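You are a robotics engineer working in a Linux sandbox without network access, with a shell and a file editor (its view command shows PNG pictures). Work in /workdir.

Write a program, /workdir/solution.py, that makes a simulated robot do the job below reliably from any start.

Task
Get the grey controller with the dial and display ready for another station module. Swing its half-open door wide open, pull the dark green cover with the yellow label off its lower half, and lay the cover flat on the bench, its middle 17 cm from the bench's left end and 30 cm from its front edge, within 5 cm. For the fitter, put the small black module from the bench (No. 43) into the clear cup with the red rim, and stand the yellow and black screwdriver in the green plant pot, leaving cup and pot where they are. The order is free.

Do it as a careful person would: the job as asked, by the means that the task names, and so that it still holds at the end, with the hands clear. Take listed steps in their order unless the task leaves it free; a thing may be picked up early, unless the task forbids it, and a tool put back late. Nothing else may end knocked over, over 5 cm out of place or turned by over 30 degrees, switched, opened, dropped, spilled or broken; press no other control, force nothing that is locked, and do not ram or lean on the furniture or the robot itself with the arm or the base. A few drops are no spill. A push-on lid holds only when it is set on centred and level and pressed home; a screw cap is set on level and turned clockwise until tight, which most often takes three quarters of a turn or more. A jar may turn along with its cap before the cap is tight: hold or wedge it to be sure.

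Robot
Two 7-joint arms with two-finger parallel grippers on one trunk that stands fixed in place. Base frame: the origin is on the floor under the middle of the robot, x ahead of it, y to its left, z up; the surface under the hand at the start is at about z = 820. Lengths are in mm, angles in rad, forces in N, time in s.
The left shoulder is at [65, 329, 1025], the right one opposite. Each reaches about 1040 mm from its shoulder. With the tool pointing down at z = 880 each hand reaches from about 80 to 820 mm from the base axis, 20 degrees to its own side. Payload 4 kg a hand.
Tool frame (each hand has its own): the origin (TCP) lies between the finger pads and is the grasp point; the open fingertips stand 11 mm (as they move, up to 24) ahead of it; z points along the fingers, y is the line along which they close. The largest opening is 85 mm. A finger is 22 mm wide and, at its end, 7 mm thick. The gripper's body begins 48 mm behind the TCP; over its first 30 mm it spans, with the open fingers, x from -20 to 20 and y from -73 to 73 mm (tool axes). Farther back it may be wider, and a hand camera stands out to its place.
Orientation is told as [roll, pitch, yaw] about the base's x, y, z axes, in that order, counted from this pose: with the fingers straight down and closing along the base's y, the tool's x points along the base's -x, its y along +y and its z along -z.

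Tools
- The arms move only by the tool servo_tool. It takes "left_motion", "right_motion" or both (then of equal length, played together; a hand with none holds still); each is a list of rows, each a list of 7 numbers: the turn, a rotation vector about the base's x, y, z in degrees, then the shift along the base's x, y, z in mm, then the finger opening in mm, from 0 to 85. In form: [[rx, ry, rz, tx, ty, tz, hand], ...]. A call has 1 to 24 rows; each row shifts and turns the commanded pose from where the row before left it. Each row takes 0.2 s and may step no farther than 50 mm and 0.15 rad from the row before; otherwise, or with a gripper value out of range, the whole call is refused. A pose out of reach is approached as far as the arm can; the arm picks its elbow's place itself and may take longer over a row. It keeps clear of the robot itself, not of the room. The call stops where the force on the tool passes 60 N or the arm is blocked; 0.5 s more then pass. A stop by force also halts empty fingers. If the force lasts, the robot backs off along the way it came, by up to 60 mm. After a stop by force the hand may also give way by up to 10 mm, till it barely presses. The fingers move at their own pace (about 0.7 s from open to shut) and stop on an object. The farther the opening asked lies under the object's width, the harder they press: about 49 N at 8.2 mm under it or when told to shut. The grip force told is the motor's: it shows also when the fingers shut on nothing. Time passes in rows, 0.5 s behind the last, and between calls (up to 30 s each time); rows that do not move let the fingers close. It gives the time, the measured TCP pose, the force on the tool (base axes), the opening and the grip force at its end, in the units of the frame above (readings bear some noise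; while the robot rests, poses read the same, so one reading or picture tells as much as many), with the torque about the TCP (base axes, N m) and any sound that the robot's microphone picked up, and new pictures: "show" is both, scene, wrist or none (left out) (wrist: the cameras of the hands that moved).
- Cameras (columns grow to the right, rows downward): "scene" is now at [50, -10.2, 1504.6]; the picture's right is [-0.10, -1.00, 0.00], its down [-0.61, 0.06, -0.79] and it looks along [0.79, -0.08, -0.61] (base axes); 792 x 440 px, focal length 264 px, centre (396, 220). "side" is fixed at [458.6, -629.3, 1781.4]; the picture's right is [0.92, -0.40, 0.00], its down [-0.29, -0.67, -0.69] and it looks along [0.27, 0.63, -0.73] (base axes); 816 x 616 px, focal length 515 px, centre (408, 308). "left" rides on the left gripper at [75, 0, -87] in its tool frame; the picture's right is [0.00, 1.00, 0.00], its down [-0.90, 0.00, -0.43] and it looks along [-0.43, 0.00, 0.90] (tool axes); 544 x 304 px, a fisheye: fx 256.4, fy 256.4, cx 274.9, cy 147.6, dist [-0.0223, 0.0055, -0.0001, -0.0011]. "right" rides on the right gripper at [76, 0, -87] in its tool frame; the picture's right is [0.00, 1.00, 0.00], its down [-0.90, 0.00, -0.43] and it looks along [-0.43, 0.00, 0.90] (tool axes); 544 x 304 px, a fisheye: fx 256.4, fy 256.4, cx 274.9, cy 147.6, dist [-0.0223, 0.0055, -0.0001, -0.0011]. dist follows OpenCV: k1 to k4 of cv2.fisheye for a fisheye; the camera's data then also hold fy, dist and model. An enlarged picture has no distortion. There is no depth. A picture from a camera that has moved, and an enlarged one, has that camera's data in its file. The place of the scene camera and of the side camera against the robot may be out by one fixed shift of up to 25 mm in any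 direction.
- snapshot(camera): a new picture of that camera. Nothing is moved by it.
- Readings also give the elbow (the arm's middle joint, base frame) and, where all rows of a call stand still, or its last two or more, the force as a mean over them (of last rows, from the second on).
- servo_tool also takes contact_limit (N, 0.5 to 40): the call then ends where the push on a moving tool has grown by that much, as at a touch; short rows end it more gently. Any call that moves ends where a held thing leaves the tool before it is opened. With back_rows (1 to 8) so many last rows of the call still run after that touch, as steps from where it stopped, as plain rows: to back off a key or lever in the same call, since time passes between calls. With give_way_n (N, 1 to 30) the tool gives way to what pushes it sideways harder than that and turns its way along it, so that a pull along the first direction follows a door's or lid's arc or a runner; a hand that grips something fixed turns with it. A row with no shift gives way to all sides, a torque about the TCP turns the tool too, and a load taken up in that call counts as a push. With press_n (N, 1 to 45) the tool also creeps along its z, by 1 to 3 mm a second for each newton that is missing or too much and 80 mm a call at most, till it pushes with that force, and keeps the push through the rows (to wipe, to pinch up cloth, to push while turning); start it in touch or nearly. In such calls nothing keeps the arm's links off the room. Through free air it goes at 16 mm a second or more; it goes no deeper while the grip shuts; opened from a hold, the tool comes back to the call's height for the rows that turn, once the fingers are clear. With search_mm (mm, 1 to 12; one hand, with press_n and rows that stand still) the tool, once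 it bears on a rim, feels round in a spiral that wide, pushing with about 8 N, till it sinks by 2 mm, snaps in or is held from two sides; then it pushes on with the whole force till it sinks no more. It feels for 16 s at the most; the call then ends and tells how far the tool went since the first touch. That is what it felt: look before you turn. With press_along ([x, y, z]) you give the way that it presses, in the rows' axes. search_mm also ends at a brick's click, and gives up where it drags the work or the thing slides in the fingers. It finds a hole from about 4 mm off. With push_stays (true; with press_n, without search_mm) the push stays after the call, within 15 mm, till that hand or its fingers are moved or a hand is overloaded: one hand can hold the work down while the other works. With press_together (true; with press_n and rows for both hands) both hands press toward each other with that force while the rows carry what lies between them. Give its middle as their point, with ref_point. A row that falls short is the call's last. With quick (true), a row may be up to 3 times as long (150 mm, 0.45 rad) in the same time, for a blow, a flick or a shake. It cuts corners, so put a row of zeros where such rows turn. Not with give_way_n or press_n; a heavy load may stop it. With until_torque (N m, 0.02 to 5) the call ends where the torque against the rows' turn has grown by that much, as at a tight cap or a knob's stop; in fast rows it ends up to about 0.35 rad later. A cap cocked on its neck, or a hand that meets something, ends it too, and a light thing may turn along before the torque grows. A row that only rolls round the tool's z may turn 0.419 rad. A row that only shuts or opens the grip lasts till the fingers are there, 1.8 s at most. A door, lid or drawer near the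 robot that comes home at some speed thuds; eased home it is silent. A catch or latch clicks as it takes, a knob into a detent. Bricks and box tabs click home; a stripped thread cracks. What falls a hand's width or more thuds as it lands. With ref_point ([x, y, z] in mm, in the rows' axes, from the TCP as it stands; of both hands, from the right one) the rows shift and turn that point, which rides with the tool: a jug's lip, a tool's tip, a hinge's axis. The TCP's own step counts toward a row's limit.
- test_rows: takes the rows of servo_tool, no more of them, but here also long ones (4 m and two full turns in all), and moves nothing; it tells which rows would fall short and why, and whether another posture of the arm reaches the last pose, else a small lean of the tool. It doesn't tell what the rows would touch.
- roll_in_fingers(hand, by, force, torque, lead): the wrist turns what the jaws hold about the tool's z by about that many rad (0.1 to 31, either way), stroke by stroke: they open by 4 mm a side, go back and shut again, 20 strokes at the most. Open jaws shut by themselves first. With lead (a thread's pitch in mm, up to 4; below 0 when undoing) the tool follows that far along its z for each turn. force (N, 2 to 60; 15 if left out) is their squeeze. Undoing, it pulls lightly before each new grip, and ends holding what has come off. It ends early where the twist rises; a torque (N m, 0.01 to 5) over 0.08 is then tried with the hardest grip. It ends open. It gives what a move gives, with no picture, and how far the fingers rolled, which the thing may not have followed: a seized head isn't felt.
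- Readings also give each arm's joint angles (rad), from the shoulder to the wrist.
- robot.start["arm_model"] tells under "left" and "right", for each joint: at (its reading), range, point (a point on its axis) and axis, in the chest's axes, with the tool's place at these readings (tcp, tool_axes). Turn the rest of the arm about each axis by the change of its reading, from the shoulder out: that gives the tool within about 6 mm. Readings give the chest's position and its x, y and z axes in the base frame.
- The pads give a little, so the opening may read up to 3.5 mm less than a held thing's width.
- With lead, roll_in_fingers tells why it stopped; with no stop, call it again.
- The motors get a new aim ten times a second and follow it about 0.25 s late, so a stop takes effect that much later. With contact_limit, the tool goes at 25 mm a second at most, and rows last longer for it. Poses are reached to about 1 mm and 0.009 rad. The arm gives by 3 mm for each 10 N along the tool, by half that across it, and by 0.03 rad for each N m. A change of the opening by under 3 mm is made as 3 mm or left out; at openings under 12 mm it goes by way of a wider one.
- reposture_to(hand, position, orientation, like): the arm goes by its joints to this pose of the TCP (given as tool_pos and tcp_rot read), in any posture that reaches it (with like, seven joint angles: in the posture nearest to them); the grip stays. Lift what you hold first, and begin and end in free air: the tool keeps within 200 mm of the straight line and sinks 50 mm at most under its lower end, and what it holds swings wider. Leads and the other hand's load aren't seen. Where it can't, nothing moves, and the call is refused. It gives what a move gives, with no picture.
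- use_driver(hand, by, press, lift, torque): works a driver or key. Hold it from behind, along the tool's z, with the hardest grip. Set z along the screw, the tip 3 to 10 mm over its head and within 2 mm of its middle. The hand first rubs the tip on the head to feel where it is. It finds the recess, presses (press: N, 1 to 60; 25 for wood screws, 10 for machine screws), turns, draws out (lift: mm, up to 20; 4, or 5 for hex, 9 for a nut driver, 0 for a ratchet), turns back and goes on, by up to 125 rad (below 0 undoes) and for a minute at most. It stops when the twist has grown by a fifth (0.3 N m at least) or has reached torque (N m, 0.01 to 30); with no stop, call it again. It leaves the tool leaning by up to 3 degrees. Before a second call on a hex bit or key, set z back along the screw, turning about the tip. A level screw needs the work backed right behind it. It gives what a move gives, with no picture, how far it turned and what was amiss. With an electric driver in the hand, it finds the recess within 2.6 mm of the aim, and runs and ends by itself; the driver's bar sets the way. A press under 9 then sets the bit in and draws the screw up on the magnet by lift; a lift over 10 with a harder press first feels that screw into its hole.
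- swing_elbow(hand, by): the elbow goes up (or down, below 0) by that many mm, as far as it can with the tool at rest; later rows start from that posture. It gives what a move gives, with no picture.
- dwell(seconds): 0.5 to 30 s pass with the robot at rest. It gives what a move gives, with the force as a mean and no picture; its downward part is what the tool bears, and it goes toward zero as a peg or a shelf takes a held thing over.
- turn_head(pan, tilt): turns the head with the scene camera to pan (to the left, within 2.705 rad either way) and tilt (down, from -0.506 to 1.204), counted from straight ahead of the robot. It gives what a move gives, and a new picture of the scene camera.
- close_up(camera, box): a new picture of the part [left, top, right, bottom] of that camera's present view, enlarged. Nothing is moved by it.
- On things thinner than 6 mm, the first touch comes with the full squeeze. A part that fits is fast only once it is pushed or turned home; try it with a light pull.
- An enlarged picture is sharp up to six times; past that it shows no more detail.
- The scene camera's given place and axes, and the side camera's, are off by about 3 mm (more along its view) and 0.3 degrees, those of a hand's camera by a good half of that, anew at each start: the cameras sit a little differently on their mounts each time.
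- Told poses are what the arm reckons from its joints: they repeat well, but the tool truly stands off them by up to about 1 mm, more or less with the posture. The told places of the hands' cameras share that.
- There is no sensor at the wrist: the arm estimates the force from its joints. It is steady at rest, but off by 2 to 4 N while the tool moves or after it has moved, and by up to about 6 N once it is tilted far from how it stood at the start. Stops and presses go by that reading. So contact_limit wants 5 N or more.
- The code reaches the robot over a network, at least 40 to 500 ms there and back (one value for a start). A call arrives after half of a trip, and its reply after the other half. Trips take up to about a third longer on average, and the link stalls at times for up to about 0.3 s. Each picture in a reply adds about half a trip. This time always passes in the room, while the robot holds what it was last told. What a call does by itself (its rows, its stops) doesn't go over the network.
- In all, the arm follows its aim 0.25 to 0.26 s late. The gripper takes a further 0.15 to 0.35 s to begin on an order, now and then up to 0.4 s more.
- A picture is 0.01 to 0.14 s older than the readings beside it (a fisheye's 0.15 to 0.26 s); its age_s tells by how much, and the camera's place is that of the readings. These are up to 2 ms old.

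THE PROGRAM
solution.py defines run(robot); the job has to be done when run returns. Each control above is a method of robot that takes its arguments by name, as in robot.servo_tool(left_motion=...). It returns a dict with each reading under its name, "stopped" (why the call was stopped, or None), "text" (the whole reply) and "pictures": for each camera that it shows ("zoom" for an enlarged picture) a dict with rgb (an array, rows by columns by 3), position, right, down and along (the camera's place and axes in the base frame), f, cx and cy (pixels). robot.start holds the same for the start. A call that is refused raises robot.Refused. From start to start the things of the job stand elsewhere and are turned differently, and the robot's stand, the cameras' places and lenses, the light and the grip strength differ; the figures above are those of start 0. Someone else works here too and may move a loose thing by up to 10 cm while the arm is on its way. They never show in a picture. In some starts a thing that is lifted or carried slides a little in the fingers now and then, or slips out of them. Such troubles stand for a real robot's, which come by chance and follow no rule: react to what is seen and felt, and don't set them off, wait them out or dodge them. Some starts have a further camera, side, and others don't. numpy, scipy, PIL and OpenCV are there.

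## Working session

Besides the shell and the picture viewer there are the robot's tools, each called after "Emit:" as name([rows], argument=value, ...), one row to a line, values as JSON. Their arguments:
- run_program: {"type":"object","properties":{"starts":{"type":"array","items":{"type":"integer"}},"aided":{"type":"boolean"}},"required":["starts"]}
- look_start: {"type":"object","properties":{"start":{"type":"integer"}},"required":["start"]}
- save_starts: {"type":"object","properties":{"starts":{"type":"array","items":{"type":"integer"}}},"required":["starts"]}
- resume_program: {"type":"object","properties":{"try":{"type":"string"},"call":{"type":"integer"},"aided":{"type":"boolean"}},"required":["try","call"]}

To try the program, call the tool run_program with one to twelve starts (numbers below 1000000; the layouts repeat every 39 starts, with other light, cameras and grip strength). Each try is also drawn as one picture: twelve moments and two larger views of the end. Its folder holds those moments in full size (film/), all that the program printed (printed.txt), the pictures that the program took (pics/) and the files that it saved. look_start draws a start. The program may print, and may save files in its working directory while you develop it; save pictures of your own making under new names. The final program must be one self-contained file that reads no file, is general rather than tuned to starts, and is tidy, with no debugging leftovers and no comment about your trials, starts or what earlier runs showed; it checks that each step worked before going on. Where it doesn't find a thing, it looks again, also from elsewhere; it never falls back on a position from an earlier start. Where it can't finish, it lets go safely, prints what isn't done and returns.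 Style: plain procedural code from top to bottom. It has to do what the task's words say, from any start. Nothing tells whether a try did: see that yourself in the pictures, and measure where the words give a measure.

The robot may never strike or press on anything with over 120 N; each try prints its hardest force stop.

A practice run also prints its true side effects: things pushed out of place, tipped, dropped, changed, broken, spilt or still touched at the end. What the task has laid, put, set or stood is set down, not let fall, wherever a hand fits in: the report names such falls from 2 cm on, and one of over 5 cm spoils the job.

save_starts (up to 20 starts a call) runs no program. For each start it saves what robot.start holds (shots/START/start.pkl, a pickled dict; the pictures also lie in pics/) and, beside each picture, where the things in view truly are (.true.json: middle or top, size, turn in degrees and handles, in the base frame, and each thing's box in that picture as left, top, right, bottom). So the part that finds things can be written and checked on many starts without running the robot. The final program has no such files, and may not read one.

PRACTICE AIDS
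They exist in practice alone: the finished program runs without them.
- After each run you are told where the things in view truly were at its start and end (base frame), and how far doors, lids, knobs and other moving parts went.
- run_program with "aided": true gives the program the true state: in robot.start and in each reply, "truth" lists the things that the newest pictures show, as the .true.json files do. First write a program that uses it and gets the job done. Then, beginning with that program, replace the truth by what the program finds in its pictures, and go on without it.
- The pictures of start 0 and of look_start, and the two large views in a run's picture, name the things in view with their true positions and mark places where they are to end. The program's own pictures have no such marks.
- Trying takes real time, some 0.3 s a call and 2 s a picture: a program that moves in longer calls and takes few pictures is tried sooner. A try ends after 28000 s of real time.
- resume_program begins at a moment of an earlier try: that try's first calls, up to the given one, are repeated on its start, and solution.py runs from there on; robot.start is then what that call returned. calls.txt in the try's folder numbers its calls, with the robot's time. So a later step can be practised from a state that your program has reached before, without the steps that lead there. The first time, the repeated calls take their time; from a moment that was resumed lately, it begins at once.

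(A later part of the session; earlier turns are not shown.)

```bash
cd /workdir && ls && wc -l src/* && cat build.sh
```

```text
__pycache__
build.sh
dev
ed.py
ev.py
lg.sh
mont.py
pics
runs
shots
solution.py
src
start0
summ.py
summ2.py
   21 src/a_head.py
  305 src/b_motion.py
  139 src/c_camera.py
  221 src/d_find.py
  179 src/e_survey.py
  379 src/f_jobs.py
 1244 total
#!/bin/bash
cd /workdir
if [ "$1" = final ]; then cat src/*.py | grep -v '^ *note(' > solution.py; else cat src/*.py dev/log2.py $2 > solution.py; fi
python3 -m py_compile solution.py && wc -l solution.py
```

```bash
cd /workdir && cat src/a_head.py src/b_motion.py
```

```text
"""Opens the controller, lays its cover on the bench, and puts module and screwdriver away.

Lengths are in mm, in the robot's base frame. A pose is a pair (place, axes as columns).
"""
import itertools

import cv2
import numpy as np
from scipy import ndimage, optimize
from scipy.spatial.transform import Rotation

HANDS = ("left", "right")
UP = np.array([0.0, 0.0, 1.0])
BENCH_Z = 820.0
TIPS = 24.0  # how far nearly shut fingertips stand ahead of the TCP
PARKED = np.array([-1.25, 0.3, 0.0, 1.2, 0.0, 1.5, 0.0])  # joints: aside, out of the head's view

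state = {}  # the robot, its last readings and the openings asked of it
things = {}  # name -> pose in which a thing was last seen
room = {}  # name -> solid that the arms keep clear of
dice = np.random.default_rng(0)


# ---------------------------------------------------------------- geometry

def unit(vector):
    return vector / np.linalg.norm(vector, axis=-1, keepdims=True)


def heading(degrees):
    """The level unit vector that points so many degrees left of straight ahead."""
    return np.array([np.cos(np.radians(degrees)), np.sin(np.radians(degrees)), 0.0])


def bearing(vector):
    return np.degrees(np.arctan2(vector[1], vector[0]))


def turn(axis, degrees):
    return Rotation.from_rotvec(np.multiply.outer(degrees, axis), degrees=True).as_matrix()


def axes_from(z, x):
    """Right-handed axes with this z, and an x as near as can be to the one given."""
    y = unit(np.cross(z, x))
    return np.column_stack([np.cross(y, unit(z)), y, unit(z)])


def leaning(bearing_deg, tilt_deg, camera_side=1):
    """Tool axes: fingers tilted from straight down toward a bearing, camera ahead (1) or behind."""
    ahead = heading(bearing_deg)
    return turn(np.cross(ahead, UP), tilt_deg) @ axes_from(-UP, camera_side * ahead)


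def backed(pose, distance):
    return pose[0] - distance * pose[1][:, 2], pose[1]


def raised(pose, height):
    return pose[0] + height * UP, pose[1]


def placed(points, pose):
    """Points given in a thing's own axes, in the base frame."""
    return pose[0] + np.asarray(points) @ pose[1].T


def compose(pose, inner):
    """A pose given in another pose's axes, in the base frame."""
    return placed(inner[0], pose), pose[1] @ inner[1]


def relative(pose, other):
    """Another pose in this pose's axes."""
    return (other[0] - pose[0]) @ pose[1], pose[1].T @ other[1]


def is_near(pose, other, distance, degrees):
    cosine = (np.sum(pose[1] * other[1]) - 1) / 2
    return np.linalg.norm(pose[0] - other[0]) < distance and cosine > np.cos(np.radians(degrees))


def block(low, high):
    return np.array(list(itertools.product(*zip(low, high))), float)


def rings(*sections):
    """Points of a thing that is round about its z, from pairs of height and radius."""
    return np.array([radius * heading(angle) + z * UP for z, radius in sections for angle in range(0, 360, 12)])


def solid(middle, half_size, yaw=0.0, radius=0.0):
    """An upright box, widened all round by a radius; a cylinder is a widened upright line."""
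    return np.array(middle, float), np.array(half_size, float), turn(UP, yaw), radius


def distance_to(shape, points):
    middle, half_size, axes, radius = shape
    beyond = np.abs((points - middle) @ axes) - half_size
    side = np.linalg.norm(np.maximum(beyond[..., :2], 0), axis=-1) - radius
    return np.hypot(np.maximum(side, 0), np.maximum(beyond[..., 2], 0))


# ---------------------------------------------------------------- the robot

def call(name, **arguments):
    reply = getattr(state["robot"], name)(**arguments)
    state["readings"].update(reply)
    return reply


def reading(hand, name):
    return np.array(state["readings"][f"{hand}_{name}"], float)


def tool_pose(hand):
    turned = Rotation.from_euler("xyz", reading(hand, "tcp_rot")).as_matrix()
    return reading(hand, "tool_pos"), turned * [-1, 1, -1]


def forward(hand, joints):
    """For rows of joint angles: the tool's places and axes, the joints' points and axes."""
    arm = state["robot"].start["arm_model"][hand]
    axes = np.tile(np.transpose(state["readings"]["chest axes"]), (len(joints), 1, 1))
    origin = np.array(state["readings"]["chest position"])
    points, hinges = [], []
    for point, axis, change in zip(arm["point"], unit(np.array(arm["axis"])), (joints - arm["at"]).T):
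        points.append(axes @ point + origin)
        hinges.append(axes @ axis)
        axes = axes @ turn(axis, np.degrees(change))
        origin = points[-1] - axes @ point
    return (axes @ arm["tcp"] + origin, axes @ np.transpose(arm["tool_axes"]),
            np.stack(points, 1), np.stack(hinges, 1))


def inverse(hand, joints, places, axes, rounds):
    """The least change of the joints that reaches the poses, and the miss that is left."""
    for _ in range(rounds):
        place, tool, points, hinges = forward(hand, joints)
        twist = Rotation.from_matrix(axes @ tool.swapaxes(1, 2)).as_rotvec()
        error = np.hstack([places - place, 300 * twist])
        miss = np.linalg.norm(error, axis=1)
        error *= np.minimum(1, 120 / (miss[:, None] + 1e-9))
        effect = np.concatenate([np.cross(hinges, place[:, None] - points), 300 * hinges], 2)
        square = effect.swapaxes(1, 2) @ effect + 100 * np.eye(6)
        joints = joints + (effect @ np.linalg.solve(square, error[..., None]))[..., 0]
    return joints, miss


def settled(joints):
    """Whether shoulder and wrist are bent enough for the tool's pose to settle these postures."""
    return np.abs(joints[..., [1, 5]]).min(-1) > 0.2


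def arm_balls(hand, joints):
    """Balls that cover the arm, the gripper's body and its cameras: middles and radii."""
    place, tool, points, _ = forward(hand, joints)
    share = np.linspace(0.2, 1, 5)[:, None]
    limbs = [points[:, None, a] * (1 - share) + points[:, None, b] * share for a, b in ((1, 3), (3, 5))]
    on_tool = np.array([[0, 0, -255, 45], [0, 0, -200, 45], [0, 0, -150, 45], [0, 0, -100, 40],
                        [55, 25, -160, 30], [55, -25, -160, 30], [82, 0, -100, 28],
                        [0, 45, -62, 24], [0, -45, -62, 24], [0, 28, -25, 18], [0, -28, -25, 18]])
    balls = place[:, None] + on_tool[:, :3] @ tool.swapaxes(1, 2)
    return np.concatenate(limbs + [balls], 1), np.r_[[55] * 5, [48] * 5, on_tool[:, 3]]


def leeway(hand, joints, touching=()):
    """How much room postures leave, in mm, to things, to the other arm and to the joints' ends."""
    balls, radii = arm_balls(hand, joints)
    gaps = [(distance_to(shape, balls) - radii).min(1) for name, shape in room.items() if name not in touching]
    gaps.append((np.minimum(balls - [-400, -950, 0], [1300, 950, 1780] - balls).min(2) - radii).min(1))
    other = HANDS[hand == "left"]
    other_balls, other_radii = arm_balls(other, reading(other, "joint angles")[None])
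    apart = np.linalg.norm(balls[:, :, None] - other_balls[0, :14], axis=-1) - other_radii[:14]
    gaps.append((apart.min(2) - radii).min(1) - 50)
    folded = np.linalg.norm(balls[:, 12:, None] - balls[:, None, :3], axis=-1).min(2)
    gaps.append((folded - radii[12:]).min(1) - 75)
    low, high = np.transpose(state["robot"].start["arm_model"][hand]["range"])
    low[3] = 0.3  # a straighter elbow steers badly
    gaps.append(150 * np.minimum(joints - low, high - joints).min(1))
    return np.min(gaps, 0)


def rehearse(hand, joints, routes, touching=()):
    """The least leeway on each route (a list of poses joined by straight moves) from its posture,
    and the postures at their ends."""
    least = np.full(len(routes), np.inf)
    joints = joints.copy()
    for stage in zip(*routes):
        alive = np.flatnonzero(least > 0)
        if not len(alive):
            break
        now = joints[alive]
        place, tool = forward(hand, now)[:2]
        shift = np.array([stage[i][0] for i in alive]) - place
        twist = Rotation.from_matrix(np.array([stage[i][1] for i in alive]) @ tool.swapaxes(1, 2)).as_rotvec()
        steps = 1 + int(max(np.linalg.norm(shift, axis=1).max() / 50, np.linalg.norm(twist, axis=1).max() / 0.2))
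        for share in np.arange(1, steps + 1) / steps:
            axes = Rotation.from_rotvec(share * twist).as_matrix() @ tool
            after, miss = inverse(hand, now, place + share * shift, axes, 3)
            smooth = (miss < 3) & (np.abs(after - now).max(1) < 0.6)
            least[alive] = np.minimum(least[alive], np.where(smooth, leeway(hand, after, touching), -1))
            now = after
        joints[alive] = now
    return least, joints


def postures_for(hand, poses):
    """Postures in which an arm reaches poses: for each, the pose's number and the joint angles."""
    seeds = [[swing, 0.6, -swing, 1.5, 0, bend, 0] for swing in (-0.9, 0, 0.6) for bend in (1, -1)]
    numbers = np.repeat(np.arange(len(poses)), len(seeds))
    places, axes = (np.array(part)[numbers] for part in zip(*poses))
    joints, miss = inverse(hand, np.tile(seeds, (len(poses), 1)), places, axes, 25)
    joints = (joints + np.pi) % (2 * np.pi) - np.pi
    sound = (miss < 1) & settled(joints)
    return numbers[sound], joints[sound]


def hides(hand, joints, place):
    """Whether an arm in these postures keeps the head from seeing a place."""
    balls, radii = arm_balls(hand, joints)
    sight = unit(state["robot"].start["pictures"]["scene"]["position"] - place)
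    return (np.linalg.norm(np.cross(balls - place, sight), axis=2) - radii).min(1) < 45


def choose(options, touching=(), busy_hand=None, watched=None):
    """Picks, from tuples that begin with a cost and a route, the best that an arm can follow.

    Gives the tuple, the hand and its first posture, or None. A busy hand goes on from where it is.
    """
    options = sorted(options, key=lambda option: option[0])
    best, least_cost = None, np.inf
    for first in range(0, len(options), 50):
        batch = options[first:first + 50]
        if batch[0][0] + 12 > least_cost:
            break
        for hand in [busy_hand] if busy_hand else HANDS:
            now = reading(hand, "joint angles")
            if busy_hand:
                numbers, postures = np.arange(len(batch)), np.tile(now, (len(batch), 1))
            else:
                numbers, postures = postures_for(hand, [option[1][0] for option in batch])
            if not len(numbers):
                continue
            gaps, last_postures = rehearse(hand, postures, [batch[number][1] for number in numbers], touching)
            bend = (postures * np.sign(now))[:, [1, 5]].min(1)
            costs = np.array([option[0] for option in batch])[numbers] + np.where(gaps > 0, 200 / gaps.clip(1, 40), np.inf)
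            costs += np.linalg.norm(postures - now, axis=1) + 20 * np.clip(0.5 - bend, 0, 0.6)
            if watched is not None:
                costs += 15 * hides(hand, last_postures, watched)
            if costs.min() < least_cost:
                best, least_cost = (batch[numbers[costs.argmin()]], hand, postures[costs.argmin()]), costs.min()
    note("choose", len(options), best and (best[1], round(best[0][0], 1), round(least_cost, 1), best[2]))
    return best


def way_between(hand, start, goal):
    """Postures that lead from one to another, well above the bench and round what is in the way, or None."""
    vias = (start + goal) / 2 + np.linspace(0, 0.8, 500)[:, None] * dice.normal(size=(500, 7))
    ways = np.concatenate([np.linspace(start, vias, 16, axis=1), np.linspace(vias, goal, 16, axis=1)[:, 1:]], 1)
    gaps = leeway(hand, ways.reshape(-1, 7)).reshape(len(vias), -1)
    places = forward(hand, ways.reshape(-1, 7))[0].reshape(len(vias), -1, 3)
    steps = np.linalg.norm(np.diff(places, axis=1), axis=2) + 150 * np.linalg.norm(np.diff(ways, axis=1), axis=2)
    trouble = (np.maximum(55 - gaps, 0) / 12) ** 2 + (np.maximum(1030 - places[..., 2], 0) / 40) ** 2 + ~settled(ways)
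    clear = gaps.min(1) > min(5, gaps[0, 0] - 2)
    costs = (steps * (1 + trouble[:, 1:])).sum(1) + 1000 * ~settled(vias)
    return ways[clear][costs[clear].argmin()] if clear.any() else None


def one_swing(hand, way):
    """Whether a single call of reposture_to keeps to this stretch of a way."""
    places = forward(hand, way)[0]
    stray = np.linalg.norm(places - np.linspace(places[0], places[-1], len(way)), axis=1).max()
    sag = min(places[0, 2], places[-1, 2]) - places[:, 2].min()
    bent = np.abs(way - np.linspace(way[0], way[-1], len(way))).max()
    return stray < 150 and sag < 30 and bent < 0.05 and settled(way[-1])


def swing_along(hand, way):
    """Moves an arm as far along a way as one call will take it. Gives the rest of the way, or None."""
    stops = [i for i in range(1, len(way)) if one_swing(hand, way[:i + 1])] or [1]
    while stops:
        rest = way[stops[-1]:]
        place, tool = forward(hand, rest[:1])[:2]
        angles = Rotation.from_matrix(tool[0] * [-1, 1, -1]).as_euler("xyz")
        try:
            reply = call("reposture_to", hand=hand, position=place[0].tolist(),
                         orientation=angles.tolist(), like=rest[0].tolist())
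            return None if reply["stopped"] else rest
        except state["robot"].Refused:
            stops = stops[:len(stops) // 2]
    return None


def take_posture(hand, goal):
    """Moves an arm by its joints. Tells whether it got there."""
    for _ in range(3):
        way = way_between(hand, reading(hand, "joint angles"), goal)
        while way is not None and np.abs(way[0] - reading(hand, "joint angles")).max() < 0.3:
            if np.abs(way[0] - goal).max() < 0.01:
                return True
            way = swing_along(hand, way)
    return False


def move(hand, poses, pace=40.0, **options):
    """Moves the tool straight from pose to pose, by pace mm a row. Tells whether it went all the way."""
    place, tool = tool_pose(hand)
    rows = []
    for next_place, next_tool in poses:
        twist = Rotation.from_matrix(next_tool @ tool.T).as_rotvec(degrees=True)
        shift = next_place - place
        count = 1 + int(max(np.linalg.norm(shift), 6 * np.linalg.norm(twist)) / pace)
        rows += [[*(twist / count).tolist(), *(shift / count).tolist(), state[hand]]] * count
        place, tool = next_place, next_tool
    for first in range(0, len(rows), 24):
        if call("servo_tool", **{hand + "_motion": rows[first:first + 24]}, **options)["stopped"]:
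            return False
    return np.linalg.norm(tool_pose(hand)[0] - place) < 8


def grip(hand, opening):
    """Sets the fingers' opening and gives the one that they came to."""
    state[hand] = float(opening)
    call("servo_tool", **{hand + "_motion": [[0, 0, 0, 0, 0, 0, state[hand]]] * 2})
    return float(reading(hand, "width"))
```

```bash
cd /workdir && cat src/c_camera.py src/d_find.py
```

```text
# ---------------------------------------------------------------- cameras

def project(picture, points):
    """The columns and rows at which a picture shows points."""
    offsets = points - picture["position"]
    across = np.stack([offsets @ picture["right"], offsets @ picture["down"]], -1)
    depth = (offsets @ picture["along"])[..., None]
    if picture.get("model") == "fisheye":
        radius = np.linalg.norm(across, axis=-1, keepdims=True) + 1e-9
        angle = np.arctan2(radius, depth)
        scale = angle * np.polyval([*picture["dist"][::-1], 1], angle ** 2) / radius
    else:
        scale = 1 / np.maximum(depth, 1)
    return [picture["cx"] - 0.5, picture["cy"] - 0.5] + picture["f"] * scale * across


def sight_line(picture, pixel):
    """The direction in which a picture without distortion looks at a pixel."""
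    return unit(picture["f"] * picture["along"] + (pixel[0] + 0.5 - picture["cx"]) * picture["right"]
                + (pixel[1] + 0.5 - picture["cy"]) * picture["down"])


def look(camera):
    return call("snapshot", camera=camera)["pictures"][camera]


def face(point):
    """Turns the head to a point and gives its picture."""
    way = point - state["robot"].start["pictures"]["scene"]["position"] * UP
    tilt = min(np.arctan2(-way[2], np.hypot(*way[:2])), 1.2)
    picture = call("turn_head", pan=float(np.arctan2(way[1], way[0])), tilt=float(tilt))["pictures"]["scene"]
    return dict(picture, position=picture["position"] + state["head shift"])


def enlarge(camera, picture, points):
    """A close-up that shows these points, given the camera's present picture."""
    size = np.array(picture["rgb"].shape[1::-1])
    pixels = project(picture, points)
    low = np.clip(pixels.min(0), 0, size - 30)
    high = np.clip(pixels.max(0), low + 30, size)
    zoom = call("close_up", camera=camera, box=[*map(int, low), *map(int, high)])["pictures"]["zoom"]
    return dict(zoom, position=picture["position"]) if camera == "scene" else zoom


def ramp(values, none, full):
    return np.clip((values - none) / (full - none), 0, 1)


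def tints(picture):
    """Maps, from 0 to 1, of how each pixel differs from the bench's wood around it."""
    if "tints" not in picture:
        rgb = cv2.GaussianBlur(picture["rgb"].astype(np.float32), (0, 0), 0.6) + 10
        red, green, blue = cv2.split(rgb)
        chroma = np.log(np.dstack([red / green, green / blue]))
        woody = (np.abs(chroma - [0.11, 0.22]) < 0.13).all(2) & (green > 70)
        usual = np.median(rgb[woody], 0) if woody.any() else np.array([210, 185, 150])
        woody = (np.abs(chroma + np.diff(np.log(usual))) < [0.06, 0.09]).all(2) & (green > 0.45 * usual[1])
        weighted = np.dstack([rgb, np.ones_like(red)]) * woody[..., None]
        nearby = cv2.blur(cv2.blur(weighted, (61, 61)), (61, 61)) + 0.02 * np.append(usual, 1)
        wood = nearby[..., :3] / nearby[..., 3:]
        against = np.log(rgb / wood)
        brightness = red / wood[..., 0]
        warmth = ramp((red - blue) / (wood[..., 0] - wood[..., 2]), 0.4, 0.7)
        greenness = ramp(np.log(green / np.maximum(red, blue)), 0.15, 0.35)
        picture["tints"] = {
            "light": (red / np.percentile(red, 90)) ** 2,
            "warm": warmth,
            "bare": (np.abs(against) < 0.3).all(2) & ((warmth > 0.5) | (brightness > 0.95)),
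            "dark": ramp(brightness, 0.78, 0.58) * (1 - warmth) * (1 - greenness) * ramp(blue / red, 1.6, 1.3),
            "green": greenness,
            "yellow": ramp(against[..., 1] - against[..., 2], 0.1, 0.25) * (red > 0.9 * green) * (brightness > 0.4),
            "red": ramp(against @ [1, -1.54, 0.54], 0.03, 0.15),
        }
    return picture["tints"]


def from_above(picture, tint, window, height):
    """A tint's map as seen from above on a level plane, 1 mm a pixel, and each pixel's place."""
    low, high = window
    places = np.dstack(np.meshgrid(np.arange(low[0], high[0]), np.arange(low[1], high[1]), [height], indexing="ij"))
    pixels = project(picture, places).astype(np.float32)
    return cv2.remap(tints(picture)[tint].astype(np.float32), pixels, None, cv2.INTER_LINEAR), places


def patches(mask, least=1):
    """The rows and columns of each connected patch of a mask, the largest first."""
    found = ndimage.value_indices(ndimage.label(mask)[0], ignore_value=0).values()
    return sorted((patch for patch in found if len(patch[0]) >= least), key=lambda patch: -len(patch[0]))


def tidied(mask, gap, thinnest):
    """A mask with its small gaps closed and its thin parts removed."""
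    mask = mask.astype(np.uint8)
    for step, size in ((cv2.MORPH_CLOSE, gap), (cv2.MORPH_OPEN, thinnest)):
        mask = cv2.morphologyEx(mask, step, cv2.getStructuringElement(cv2.MORPH_ELLIPSE, (size, size)))
    return mask


def footprint(places):
    """The middle, length, width and bearing of the least level rectangle round some places."""
    middle, sides, angle = cv2.minAreaRect(places[:, :2].astype(np.float32))
    return np.array([*middle, places[0, 2]]), max(sides), min(sides), angle + 90 * (sides[1] > sides[0])


def covered(picture, sums, points):
    """The total of a map, given summed along its rows, inside the outline of points; and that area."""
    corners = cv2.convexHull(project(picture, points).astype(np.float32))[:, 0].astype(float)
    sides = np.roll(corners, -1, 0) - corners
    spots = corners + np.linspace(0.0125, 0.9875, 40)[:, None, None] * sides
    values = ndimage.map_coordinates(sums, [spots[..., 1], np.minimum(spots[..., 0] - 0.5, sums.shape[1] - 1)], order=1)
    return values.mean(0) @ sides[:, 1], spots[..., 0].mean(0) @ sides[:, 1]


def share_of(picture, tint, points):
    """The mean of a tint inside the outline of some points."""
    total, area = covered(picture, np.cumsum(tints(picture)[tint], 1, dtype=float), points)
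    return total / area


def fit_outline(picture, parts, pose_of, guesses, steps):
    """Fits a thing's convex parts, each given as (points, map of what speaks for it), to a picture.

    Gives the pose, the total that its parts cover and each part's mean.
    """
    summed = [(points, np.cumsum(weights, 1, dtype=float)) for points, weights in parts]

    def shares(values):
        return np.array([covered(picture, sums, placed(points, pose_of(values))) for points, sums in summed])

    def misfit(values):
        return -shares(values)[:, 0].sum()

    first = np.array(min(guesses, key=misfit), float)
    options = {"initial_simplex": np.vstack([first, first + np.diag(steps)]), "xatol": 0.1, "fatol": np.inf}
    best = optimize.minimize(misfit, first, method="Nelder-Mead", options=options).x
    totals, areas = shares(best).T
    return pose_of(best), totals.sum(), totals / areas


# ---------------------------------------------------------------- the things

# The cover, from the middle of its face: x to the right, y up, z out of the face.
COVER = block([-106, -52.5, -3], [106, 52.5, 0])
COVER_LABEL = block([-14, 30.8, 0], [86, 46.2, 0])
COVER_LOGO = block([36.7, -45, 0], [49.3, -32.4, 0])
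COVER_FIN = np.array([0, -24.5, 0])
DOOR_HINGE = np.array([-190, 0, 4])
# The module, from its middle: x toward its label's end, z up through its ridge.
MODULE = block([-22, -11, -13], [22, 11, 9.5])
MODULE_LABEL = block([4.5, -8.5, 9.5], [18, 8.5, 9.5])
MODULE_RIDGE = np.array([-2.2, 0, 9.5])
# The screwdriver, from the middle of its black grip: z toward its tip.
DRIVER_GRIP = rings((-33, 16), (8, 16), (33, 12))
DRIVER_CAP = rings((-49, 10), (-44, 15), (-34, 16))
DRIVER_NECK = rings((34, 12), (50, 13), (55, 10))
DRIVER_SHAFT = rings((58, 3), (166, 3))
DRIVER_TIP = 166.0
POT = rings((0, 46), (104, 62), (120, 65))
CUP_HEIGHT, CUP_RADIUS = 95.0, 40.0
SHAPES = {"cup": rings((0, 31), (CUP_HEIGHT, CUP_RADIUS)), "pot": POT, "module": MODULE,
          "cover": np.linspace(COVER[[1, 3, 7, 5]], COVER[[3, 7, 5, 1]], 8, endpoint=False).reshape(-1, 3),
          "screwdriver": rings((-45, 16), (0, 16), (55, 13), (110, 3), (DRIVER_TIP, 3))[::5]}


def around(place, reach):
    return place[:2] - reach, place[:2] + reach


def find_bench(picture):
    """The pose of the bench top's front left corner, x along its left end, or None."""
    light, places = from_above(picture, "light", ([100, -600], [800, 700]), BENCH_Z)
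    rise_ahead, rise_left = np.gradient(cv2.GaussianBlur(light, (0, 0), 2))
    edges = [(places[step > 0.02], step[step > 0.02].clip(0, 0.06)) for step in (rise_ahead, -rise_left)]
    fits = []
    for axes in turn(UP, np.arange(-20, 20, 0.2)):
        votes = [np.convolve(np.bincount((spots @ across + 1000.5).astype(int), steps, 3000), np.hanning(9), "same")
                 for (spots, steps), across in zip(edges, axes.T)]
        fits.append((np.max(votes, 1), (axes @ [*(np.argmax(votes, 1) - 1000), BENCH_Z], axes)))
    strengths, corner = max(fits, key=lambda fit: fit[0].sum())
    note("bench", strengths)
    return corner if strengths.min() > 30 else None


def cover_marks(picture):
    """The pixels of the yellow patches in a picture, and those of the teal ones."""
    red, green, blue = cv2.split(cv2.GaussianBlur(picture["rgb"].astype(np.float32), (0, 0), 0.7))
    marks = []
    for strength in (np.minimum(red, green) - 1.3 * blue, np.minimum(green, blue) - 1.1 * red):
        peak = cv2.dilate(strength, np.ones((11, 11)))
        mask = tidied((strength > peak / 2) & (peak > 22), 5, 1)
        marks.append([np.column_stack(patch[::-1]) for patch in patches(mask, 30)[:25]])
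    return marks


def outline_measures(pixels):
    """An outline's centre, and its half length along columns and rows if it lies about level."""
    moments = cv2.moments(cv2.convexHull(pixels.astype(np.float32)))
    column, row, wide, skew = np.array([moments[key] for key in ("m10", "m01", "mu20", "mu11")]) / (moments["m00"] + 1e-6)
    return np.array([column, row, np.sqrt(3 * wide), skew * np.sqrt(3 / (wide + 1e-6))])


def guess_covers(picture, axes):
    """Rough poses of an upright cover with these axes: one for each yellow strip on a dark ground."""
    guesses = []
    for pixels in cover_marks(picture)[0]:
        column, row, half_length, _ = outline_measures(pixels)
        sight = sight_line(picture, (column, row))
        label = COVER_LABEL - COVER_LABEL.mean(0)
        at_a_metre = outline_measures(project(picture, placed(label, (picture["position"] + 1000 * sight, axes))))
        distance = 1000 * at_a_metre[2] / (half_length + 0.5)
        pose = (picture["position"] + distance * sight - axes @ COVER_LABEL.mean(0), axes)
        ground = cv2.getRectSubPix(picture["rgb"], (5, 5), project(picture, pose[0]).tolist())
        if 500 < distance < 1500 and np.ptp(pixels[:, 1]) < 0.7 * half_length and ground.mean() < 90:
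            guesses.append(pose)
    return guesses


def find_cover(picture, guess, free_to_tip=False):
    """The cover's pose near a guess, from its label and logo in a close-up, or None."""
    def pose_of(values):
        return guess[0] + values[:3], guess[1] @ Rotation.from_rotvec(values[3:], degrees=True).as_matrix()

    def misfit(values, seen):
        label, logo = (outline_measures(project(picture, placed(mark, pose_of(values)))) for mark in (COVER_LABEL, COVER_LOGO))
        return np.r_[(np.r_[label, logo[:2]] - seen) * 50 / seen[2], values[3:] * [0.01 if free_to_tip else 1, 1, 1]]

    labels, logos = cover_marks(picture)
    fits = [optimize.least_squares(misfit, np.ones(6), diff_step=0.01, max_nfev=30,
                                   args=[np.r_[outline_measures(label) + [0, 0, 0.5, 0], outline_measures(logo)[:2]]])
            for label in labels[:4] for logo in logos[:4]]
    fits = [fit for fit in fits if fit.cost < 4 and np.linalg.norm(fit.x[:3]) < 150]
    return pose_of(min(fits, key=lambda fit: fit.cost).x) if fits else None


def find_laid_cover(picture, window):
    """The pose of the cover if it lies on the bench with its label up, or None."""
    dark, places = from_above(picture, "dark", window, BENCH_Z + 3)
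    yellow = from_above(picture, "yellow", window, BENCH_Z + 3)[0]
    for patch in patches(tidied(dark > 0.5, 23, 61), 14000):
        middle, length, width, yaw = footprint(places[patch])
        for axes in turn(UP, [yaw, yaw + 180]):
            spots = placed(np.linspace([0, 38.5, 0], [80, 38.5, 0], 30), (middle, axes)) - places[0, 0]
            labelled = ndimage.map_coordinates(cv2.dilate(yellow, np.ones((9, 9))), spots.T[:2], order=1).mean() > 0.6
            if labelled and 185 < length < 250 and 80 < width < 140:
                tint = tints(picture)
                parts = [(COVER, 2 * (tint["dark"] + tint["yellow"]) - 1), (COVER_LABEL, 6 * tint["yellow"] - 3)]
                return fit_outline(picture, parts, lambda v: (middle + [v[0], v[1], 0], turn(UP, v[2]) @ axes),
                                   [[0, 0, 0]], [3, 3, 2])[0]
    return None


def door_pose(mount, angle):
    """The door's pose at the height of the cover's middle: x from the hinge outward, y to its outside."""
    yaw = bearing(mount[1][:, 0]) - angle
    return placed(DOOR_HINGE, mount), np.column_stack([heading(yaw), heading(yaw - 90), -UP])


def find_door(picture, mount):
    """How many degrees the door is open, from the white sheet inside it, or None."""
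    light = np.log(cv2.GaussianBlur(picture["rgb"].min(2).astype(np.float32), (0, 0), 0.7) + 10)

    def border(margin):
        near, far, top, bottom = 25.5 - margin, 208 + margin, -130.5 - margin, 10 + margin
        corners = np.array([[near, 15, top], [far, 15, top], [far, 15, bottom], [near, 15, bottom]])
        return np.linspace(corners, np.roll(corners, 1, 0), 20)

    def contrast(angle):
        bands = np.array([border(margin) for margin in (-1, -3, -5, -7, 1, 3, 5, 7)])
        pixels = project(picture, placed(bands, door_pose(mount, angle)))
        values = ndimage.map_coordinates(light, [pixels[..., 1], pixels[..., 0]], order=1)
        return np.clip(values[:4] - values[4:], -0.4, 0.4).mean()

    angle = max(np.arange(30, 171, 0.5), key=contrast)
    return angle if contrast(angle) > 0.15 else None


def find_cup(picture, window):
    """The pose of the foot of the cup with the red rim, or None."""
    red, places = from_above(picture, "red", window, BENCH_Z + CUP_HEIGHT - 3)
    off_rim = np.hypot(*np.mgrid[-52:53, -52:53]) - (CUP_RADIUS - 0.7)
    rim, beside = np.exp(-(off_rim / 1.8) ** 2), np.exp(-((np.abs(off_rim) - 9) / 2) ** 2)
    match = cv2.filter2D(red, -1, rim / rim.sum() - beside / beside.sum(), borderType=cv2.BORDER_CONSTANT)
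    best = np.unravel_index(match.argmax(), match.shape)
    note("cup", match[best])
    return (np.array([*places[best][:2], BENCH_Z]), np.eye(3)) if match[best] > 0.2 else None


def find_pot(picture, window):
    """The pose of the green pot's foot, or None."""
    green, places = from_above(picture, "green", window, BENCH_Z + 70)
    tint = tints(picture)
    weights = tint["green"] - tint["warm"] * (1 - tint["yellow"])
    for patch in patches(tidied(green > 0.5, 9, 15), 6000)[:3]:
        pose, _, means = fit_outline(picture, [(POT, weights)], lambda v: (np.array([*v, BENCH_Z]), np.eye(3)),
                                     [places[patch].mean(0)[:2]], [10, 10])
        note("pot", means)
        if means[0] > 0.45:
            return pose
    return None


def find_screwdriver(picture, window, pot=None):
    """The screwdriver's pose, lying on the bench or leaning on the pot's rim, or None."""
    def lying(values):
        return np.array([*values[:2], BENCH_Z + 15.5]), axes_from(heading(values[2]), UP)

    def standing(values):
        axes = leaning(values[0], np.clip(values[1], 8, 45))
        rim = pot[0] + 118 * UP - 61 * heading(values[0])
        return rim + 13 * axes[:, 0] - (DRIVER_TIP + (116 + 13 * axes[2, 0]) / axes[2, 2]) * axes[:, 2] + [*values[2:], 0], axes

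    tint = tints(picture)
    black = (0.3 + 0.7 * tint["dark"] - 1.3 * np.maximum(tint["warm"], tint["green"])) * (1 - tint["yellow"])
    yellow = 2 * tint["yellow"] - 1 + tint["dark"]
    parts = [(DRIVER_GRIP, black), (DRIVER_CAP, yellow), (DRIVER_NECK, yellow), (DRIVER_SHAFT, 3 - 4 * tint["bare"])]
    seen, places = from_above(picture, "yellow", window, BENCH_Z + 15.5)
    fits = []
    for patch in patches(tidied(seen > 0.5, 7, 5), 120):
        middle, length, _, _ = footprint(places[patch])
        for to_grip in (41, -45) if length < 60 else ():
            guesses = [[*(middle + to_grip * heading(way))[:2], way] for way in range(0, 360, 3)]
            fits.append(fit_outline(picture, parts, lying, guesses, [4, 4, 3]))
    if pot is not None:
        guesses = [[way, lean, 0, 0] for way in range(0, 360, 10) for lean in (15, 25, 38)]
        fit = fit_outline(picture, parts[:3], lambda v: standing([*v[:2], *np.clip(v[2:], -6, 6)]), guesses, [6, 4, 2, 2])
        fits.append(fit)
    for pose, _, means in sorted(fits, key=lambda fit: -fit[1]):
        ends = [share_of(picture, "yellow", placed(part, pose)) for part in (DRIVER_CAP, DRIVER_NECK)]
        note("driver", pose[0], means, np.array(ends))
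        if means[0] > 0.2 and sum(ends) > 0.35 and means[1:3].min() > -0.6:
            return pose
    return None


def guess_modules(picture, window):
    """The places of dark patches of about the module's size."""
    dark, places = from_above(picture, "dark", window, BENCH_Z + 14)
    prints = [footprint(places[patch]) for patch in patches(tidied(dark > 0.5, 5, 11), 350)]
    return [middle for middle, length, width, _ in prints if length < 90 and width < 65]


def find_module(picture, guess):
    """The module's pose near a place, on its foot or tumbled, and how well that fits, up to 1."""
    tint = tints(picture)
    body = 0.2 + 0.8 * tint["dark"] - 1.2 * np.maximum(tint["warm"], tint["green"]) * (1 - tint["dark"])
    label = 1 - 1.5 * tint["dark"] - 2 * tint["warm"]
    fits = []
    for height, tipped, parts in ((22, turn([0, 1, 0], 90), [(MODULE, body)]),
                                  (11, turn([1, 0, 0], 90), [(MODULE, body)]),
                                  (17, turn([0, 1, 0], -10), [(MODULE, body), (MODULE_LABEL, label)])):
        guesses = [[*(guess[:2] + shift), yaw] for yaw in range(0, 360, 20) for shift in itertools.product((-6, 0, 6), repeat=2)]
        fits.append(fit_outline(picture, parts, lambda v: (np.array([*v[:2], BENCH_Z + height]), turn(UP, v[2]) @ tipped),
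                                guesses, [3, 3, 8]))
        guess = fits[-1][0][0]
    pose, _, means = max(fits, key=lambda fit: fit[1])
    inside, nearby = (scale ** 2 * share_of(picture, "dark", placed(scale * MODULE, pose)) for scale in (1.1, 2))
    note("module", pose[0], [(round(f[1]), f[2]) for f in fits], round(nearby - inside, 2))
    return pose, means[0] - 1.5 * (nearby - inside)
```

```bash
cd /workdir && cat src/e_survey.py; cat dev/log2.py
```

```text
# ---------------------------------------------------------------- looking round

def on_bench(from_front, from_left, height=0.0):
    return placed([from_front, -from_left, height], things["bench"])


def bench_yaw():
    return bearing(things["bench"][1][:, 0])


def work_area():
    """The part of the bench top within the arms' reach."""
    corner = things["bench"][0]
    return np.array([corner[0], -680]), np.array([870, corner[1] + 15])


def remember(name, pose):
    """Notes where a loose thing is, or with None that this isn't known."""
    things[name] = pose
    room.pop(name, None)
    if pose is not None:
        points = placed(SHAPES[name], pose)
        middle, length, width, yaw = footprint(points)
        middle[2], half_height = (points[:, 2].min() + points[:, 2].max()) / 2, np.ptp(points[:, 2]) / 2
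        radius = 0 if name == "cover" else width / 2
        room[name] = solid(middle, [length / 2 - radius, width / 2 - radius, half_height], yaw, radius)


def remember_fixtures(door_angle, door_margin=25):
    """Notes the room that the bench, the board behind it and the controller's door take up."""
    door = door_pose(things["mount"], door_angle)
    room["bench"] = solid(on_bench(400, 800, -400), [400, 800, 400], bench_yaw())
    room["board"] = solid(placed([450, 0, -90], things["mount"]), [105, 800, 400], bench_yaw())
    room["door"] = solid(placed([152, 0, -54], door), [155, door_margin, 125], bearing(door[1][:, 0]))


def park():
    """Takes both arms aside. Tells whether they got there."""
    def parked(hand):
        return np.abs(reading(hand, "joint angles") - PARKED).max() < 0.3

    for hand in 3 * HANDS:
        if not parked(hand) and not take_posture(hand, PARKED):
            move(hand, [raised(backed(tool_pose(hand), 40), 30)], 15)
    return all(map(parked, HANDS))


def reach(options, touching=(), watched=None):
    """Brings an arm to the start of the best of some routes. Gives that option and the hand, or None."""
    options = list(options)
    for _ in range(3):
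        choice = choose(options, touching, watched=watched)
        if choice is None:
            break
        option, hand, posture = choice
        start = option[1][0]
        take_posture(hand, posture)
        if np.linalg.norm(tool_pose(hand)[0] - start[0]) < 150 and choose([option], touching, hand):
            if is_near(tool_pose(hand), start, 3, 2) or move(hand, [start]):
                return option, hand
        options = [other for other in options if not is_near(other[1][0], start, 1, 1)]
        park()
    return None


def first_found(finds):
    return next((find for find in finds if find is not None), None)


def head_close_up(place, half_size):
    return enlarge("scene", face(place), place + block([-half_size] * 3, [half_size] * 3))


def look_for_bench():
    return first_found(find_bench(face(np.array([x, y, BENCH_Z]))) for x, y in ((450, 0), (350, 150), (350, -150)))


def look_for_mount():
    """The pose of the cover on the controller, as the head sees it, or None."""
    axes = axes_from(-heading(bench_yaw()), heading(bench_yaw() - 90))
    for from_left in (320, 0, 700):
        place = on_bench(700, from_left, 400)
        picture = face(place)
        for guess in guess_covers(enlarge("scene", picture, place + block([0, -380, -220], [0, 380, 220])), axes):
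            pose = find_cover(enlarge("scene", picture, placed(1.2 * COVER, guess)), guess)
            if pose is not None:
                return pose
    return None


def controller_views(mount):
    """Yields hands and their pictures of the controller and the inside of its door."""
    for distance in (225, 290):
        there = reach((abs(way - 30) / 10, [backed((placed([-40, 0, 0], mount) + 40 * UP, leaning(bench_yaw() + way, 100)), distance)])
                      for way in (10, 20, 30, 40, 50))
        if there:
            yield there[1], look(there[1])
        park()


def get_bearings():
    """Finds the bench, the controller and its door. Tells whether that worked."""
    room["trunk"] = solid([0, 0, 800], [0, 0, 800], radius=130)
    room["stand"] = solid([0, 0, 400], [160, 420, 400])
    room["unseen"] = solid([900, 0, 475], [750, 2000, 475])
    room["board"] = solid([1060, 0, 1000], [500, 2000, 1000])
    park()
    things["bench"] = look_for_bench()
    things["mount"] = by_head = things["bench"] and look_for_mount()
    if by_head is None:
        return False
    remember_fixtures(80, door_margin=50)
    for hand, picture in controller_views(by_head):
        by_hand = find_cover(enlarge(hand, picture, placed(1.4 * COVER, by_head)), by_head)
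        if by_hand is not None:
            # A hand's camera is placed more exactly than the head's.
            state["head shift"] = by_hand[0] - by_head[0]
            state["door angle"] = find_door(picture, by_hand)
            park()
            things["mount"], things["bench"] = by_hand, look_for_bench() or things["bench"]
            del room["unseen"]
            return True
    return False


def views():
    """Yields cameras and their pictures of the bench: the head's, then the hands' from several places."""
    yield "scene", face(np.array([480, -80, BENCH_Z]))
    into_the_cup = [(things["cup"][0], 220)] if things.get("cup") else []
    for place, distance in into_the_cup + [(np.array([x, y, BENCH_Z]), 330) for x in (600, 340) for y in (150, -250)]:
        there = reach((tilt / 3 + abs(way) / 30, [backed((place, leaning(way, tilt)), distance)])
                      for way in (-60, -30, 0, 30, 60) for tilt in (10, 20, 30))
        if there:
            yield there[1], look(there[1])
        park()


def look_for_module(camera, picture, overview):
    """The module's pose, from close-ups of what looks like it in an overview, or None."""
    def near(name, place, distance):
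        return things.get(name) and np.linalg.norm((place - things[name][0])[:2]) < distance

    fits = []
    for guess in guess_modules(overview, work_area())[:8]:
        if near("cup", guess, 25):
            fits.append(((guess, np.eye(3)), 0.4))
        elif not near("screwdriver", guess, 25) and find_module(overview, guess)[1] > 0.1:
            fits.append(find_module(enlarge(camera, picture, guess + block([-50] * 3, [50] * 3)), guess))
    pose, fit = max(fits, key=lambda pair: pair[1], default=(None, 0))
    return pose if fit > 0.3 else None


def survey(*names):
    """Finds cup, pot and the things named anew, with the arms aside."""
    park()
    missing = ["cup", "pot", "screwdriver", *(set(names) - {"screwdriver"})]
    for camera, picture in views():
        overview = picture
        if camera == "scene":
            low, high = work_area()
            overview = enlarge(camera, picture, block([*low, BENCH_Z], [*high, BENCH_Z]))
            bare, places = from_above(overview, "bare", work_area(), BENCH_Z)
            state["free spots"] = places[::40, ::40][ndimage.distance_transform_edt(np.pad(tidied(bare > 0.5, 5, 1), 1))[1:-1:40, 1:-1:40] > 120]
        finders = {"cup": lambda: find_cup(overview, work_area()),
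                   "pot": lambda: find_pot(overview, work_area()),
                   "module": lambda: look_for_module(camera, picture, overview),
                   "screwdriver": lambda: find_screwdriver(overview, work_area(), things.get("pot")),
                   "cover": lambda: find_laid_cover(overview, work_area())}
        for name in list(missing):
            pose = finders[name]()
            if pose is not None:
                remember(name, pose)
                missing.remove(name)
        if not set(missing) & {"cup", "pot", *names}:
            break
    things.update(dict.fromkeys(missing))
    park()


# ---- dev logging
import time as _time
np.set_printoptions(precision=2,suppress=True,linewidth=200,legacy='1.25')
_call=call; _T={}; _N={'cup':'catch cup','pot':'plastic plant pot','module':'station module','screwdriver':'flat screwdriver','cover':'terminal cover'}
def call(name,**a):
    try: r=_call(name,**a)
    except Exception as e:
        state['n']=state.get('n',0)+1; print('  !!',name,e); raise
    state['n']=state.get('n',0)+1
    for t in r.get('truth') or []:
        if t['name'] in _N.values() and t['centre'][1]>-440 and not (t['name']=='station module' and t['centre'][2]>1200) or t['name'] in('plastic plant pot','flat screwdriver','controller door'):
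            o=_T.get(t['name']); _T[t['name']]=t
            if o is None or np.abs(np.subtract(o['centre'],t['centre'])).max()>2: print('  T',t['name'],t['centre'],t.get('yaw'),t.get('tilt'),t.get('now',''))
    h=a.get('hand') or ('left' if 'left_motion' in a else 'right' if 'right_motion' in a else None)
    if h: print(f"  [{state['n']}] {r['time_s']} {name[:5]} {h[0]} p{r[h+'_tool_pos']} w{r[h+'_width']} g{r[h+'_finger_force']} F{r[h+'_ft_force']}",('dq %.2f'%np.abs(np.array(a['like'])-r[h+'_joint angles']).max()) if 'like' in a else '',r['stopped'] or '',[l for l in r['text'].split('\n') if not l.startswith(('left_','right_','chest','head','time','left joints','right joints','stopped'))] or '')
    if h and holding(h):
        for k in ('module','screwdriver','cover'):
            t=_T.get(_N[k])
            if t and k not in room and np.linalg.norm(tool_pose(h)[0]-t['centre'])<90: print('  INHAND',k,((t['centre']-tool_pose(h)[0])@tool_pose(h)[1]).round())
    if not h: print(f"  [{state['n']}] {name} {a.get('camera','')}")
    return r
def note(*a): print('  .',*a)
_remember=remember
def remember(name,pose):
    _remember(name,pose); t=_T.get(_N[name]); c=placed({'cup':[0,0,47.5],'pot':[0,0,60],'module':[0,0,0],'screwdriver':[0,0,59],'cover':[0,0,6]}[name],pose)
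    print('  SEEN',name,c.round(1),'' if t is None else f"ERR {(c-t['centre']).round(1)}")
def _wrap(f):
    def g():
        print('==',f.__name__); r=f(); print('==',f.__name__,'->',r,round(_time.process_time())); return r
    return g
STEPS={k:tuple(map(_wrap,v)) for k,v in STEPS.items()}
_gb=get_bearings
def get_bearings():
    r=_gb(); print('== bearings',r,'goal',things['bench'] and cover_goal()[0],'mount',things['mount'] and things['mount'][0],'shift',state['head shift'],state.get('door angle')); return r
_run=run
def run(robot):
    _run(robot); print(' '*3000)
import pickle as _pk
def _dump(f):
    def g(p,*a,**k):
        r=f(p,*a,**k); state['dn']=state.get('dn',0)+1
        _pk.dump(dict(p={x:v for x,v in p.items() if x!='tints'},a=a,k=k,r=r,T=dict(_T),things=dict(things)),open(f"{f.__name__}_{state['n']:03}_{state['dn']:03}.pkl",'wb')); return r
    return g
for _n in 'find_bench find_cover find_laid_cover find_door find_cup find_pot find_screwdriver guess_modules find_module'.split(): globals()[_n]=_dump(globals()[_n])
```

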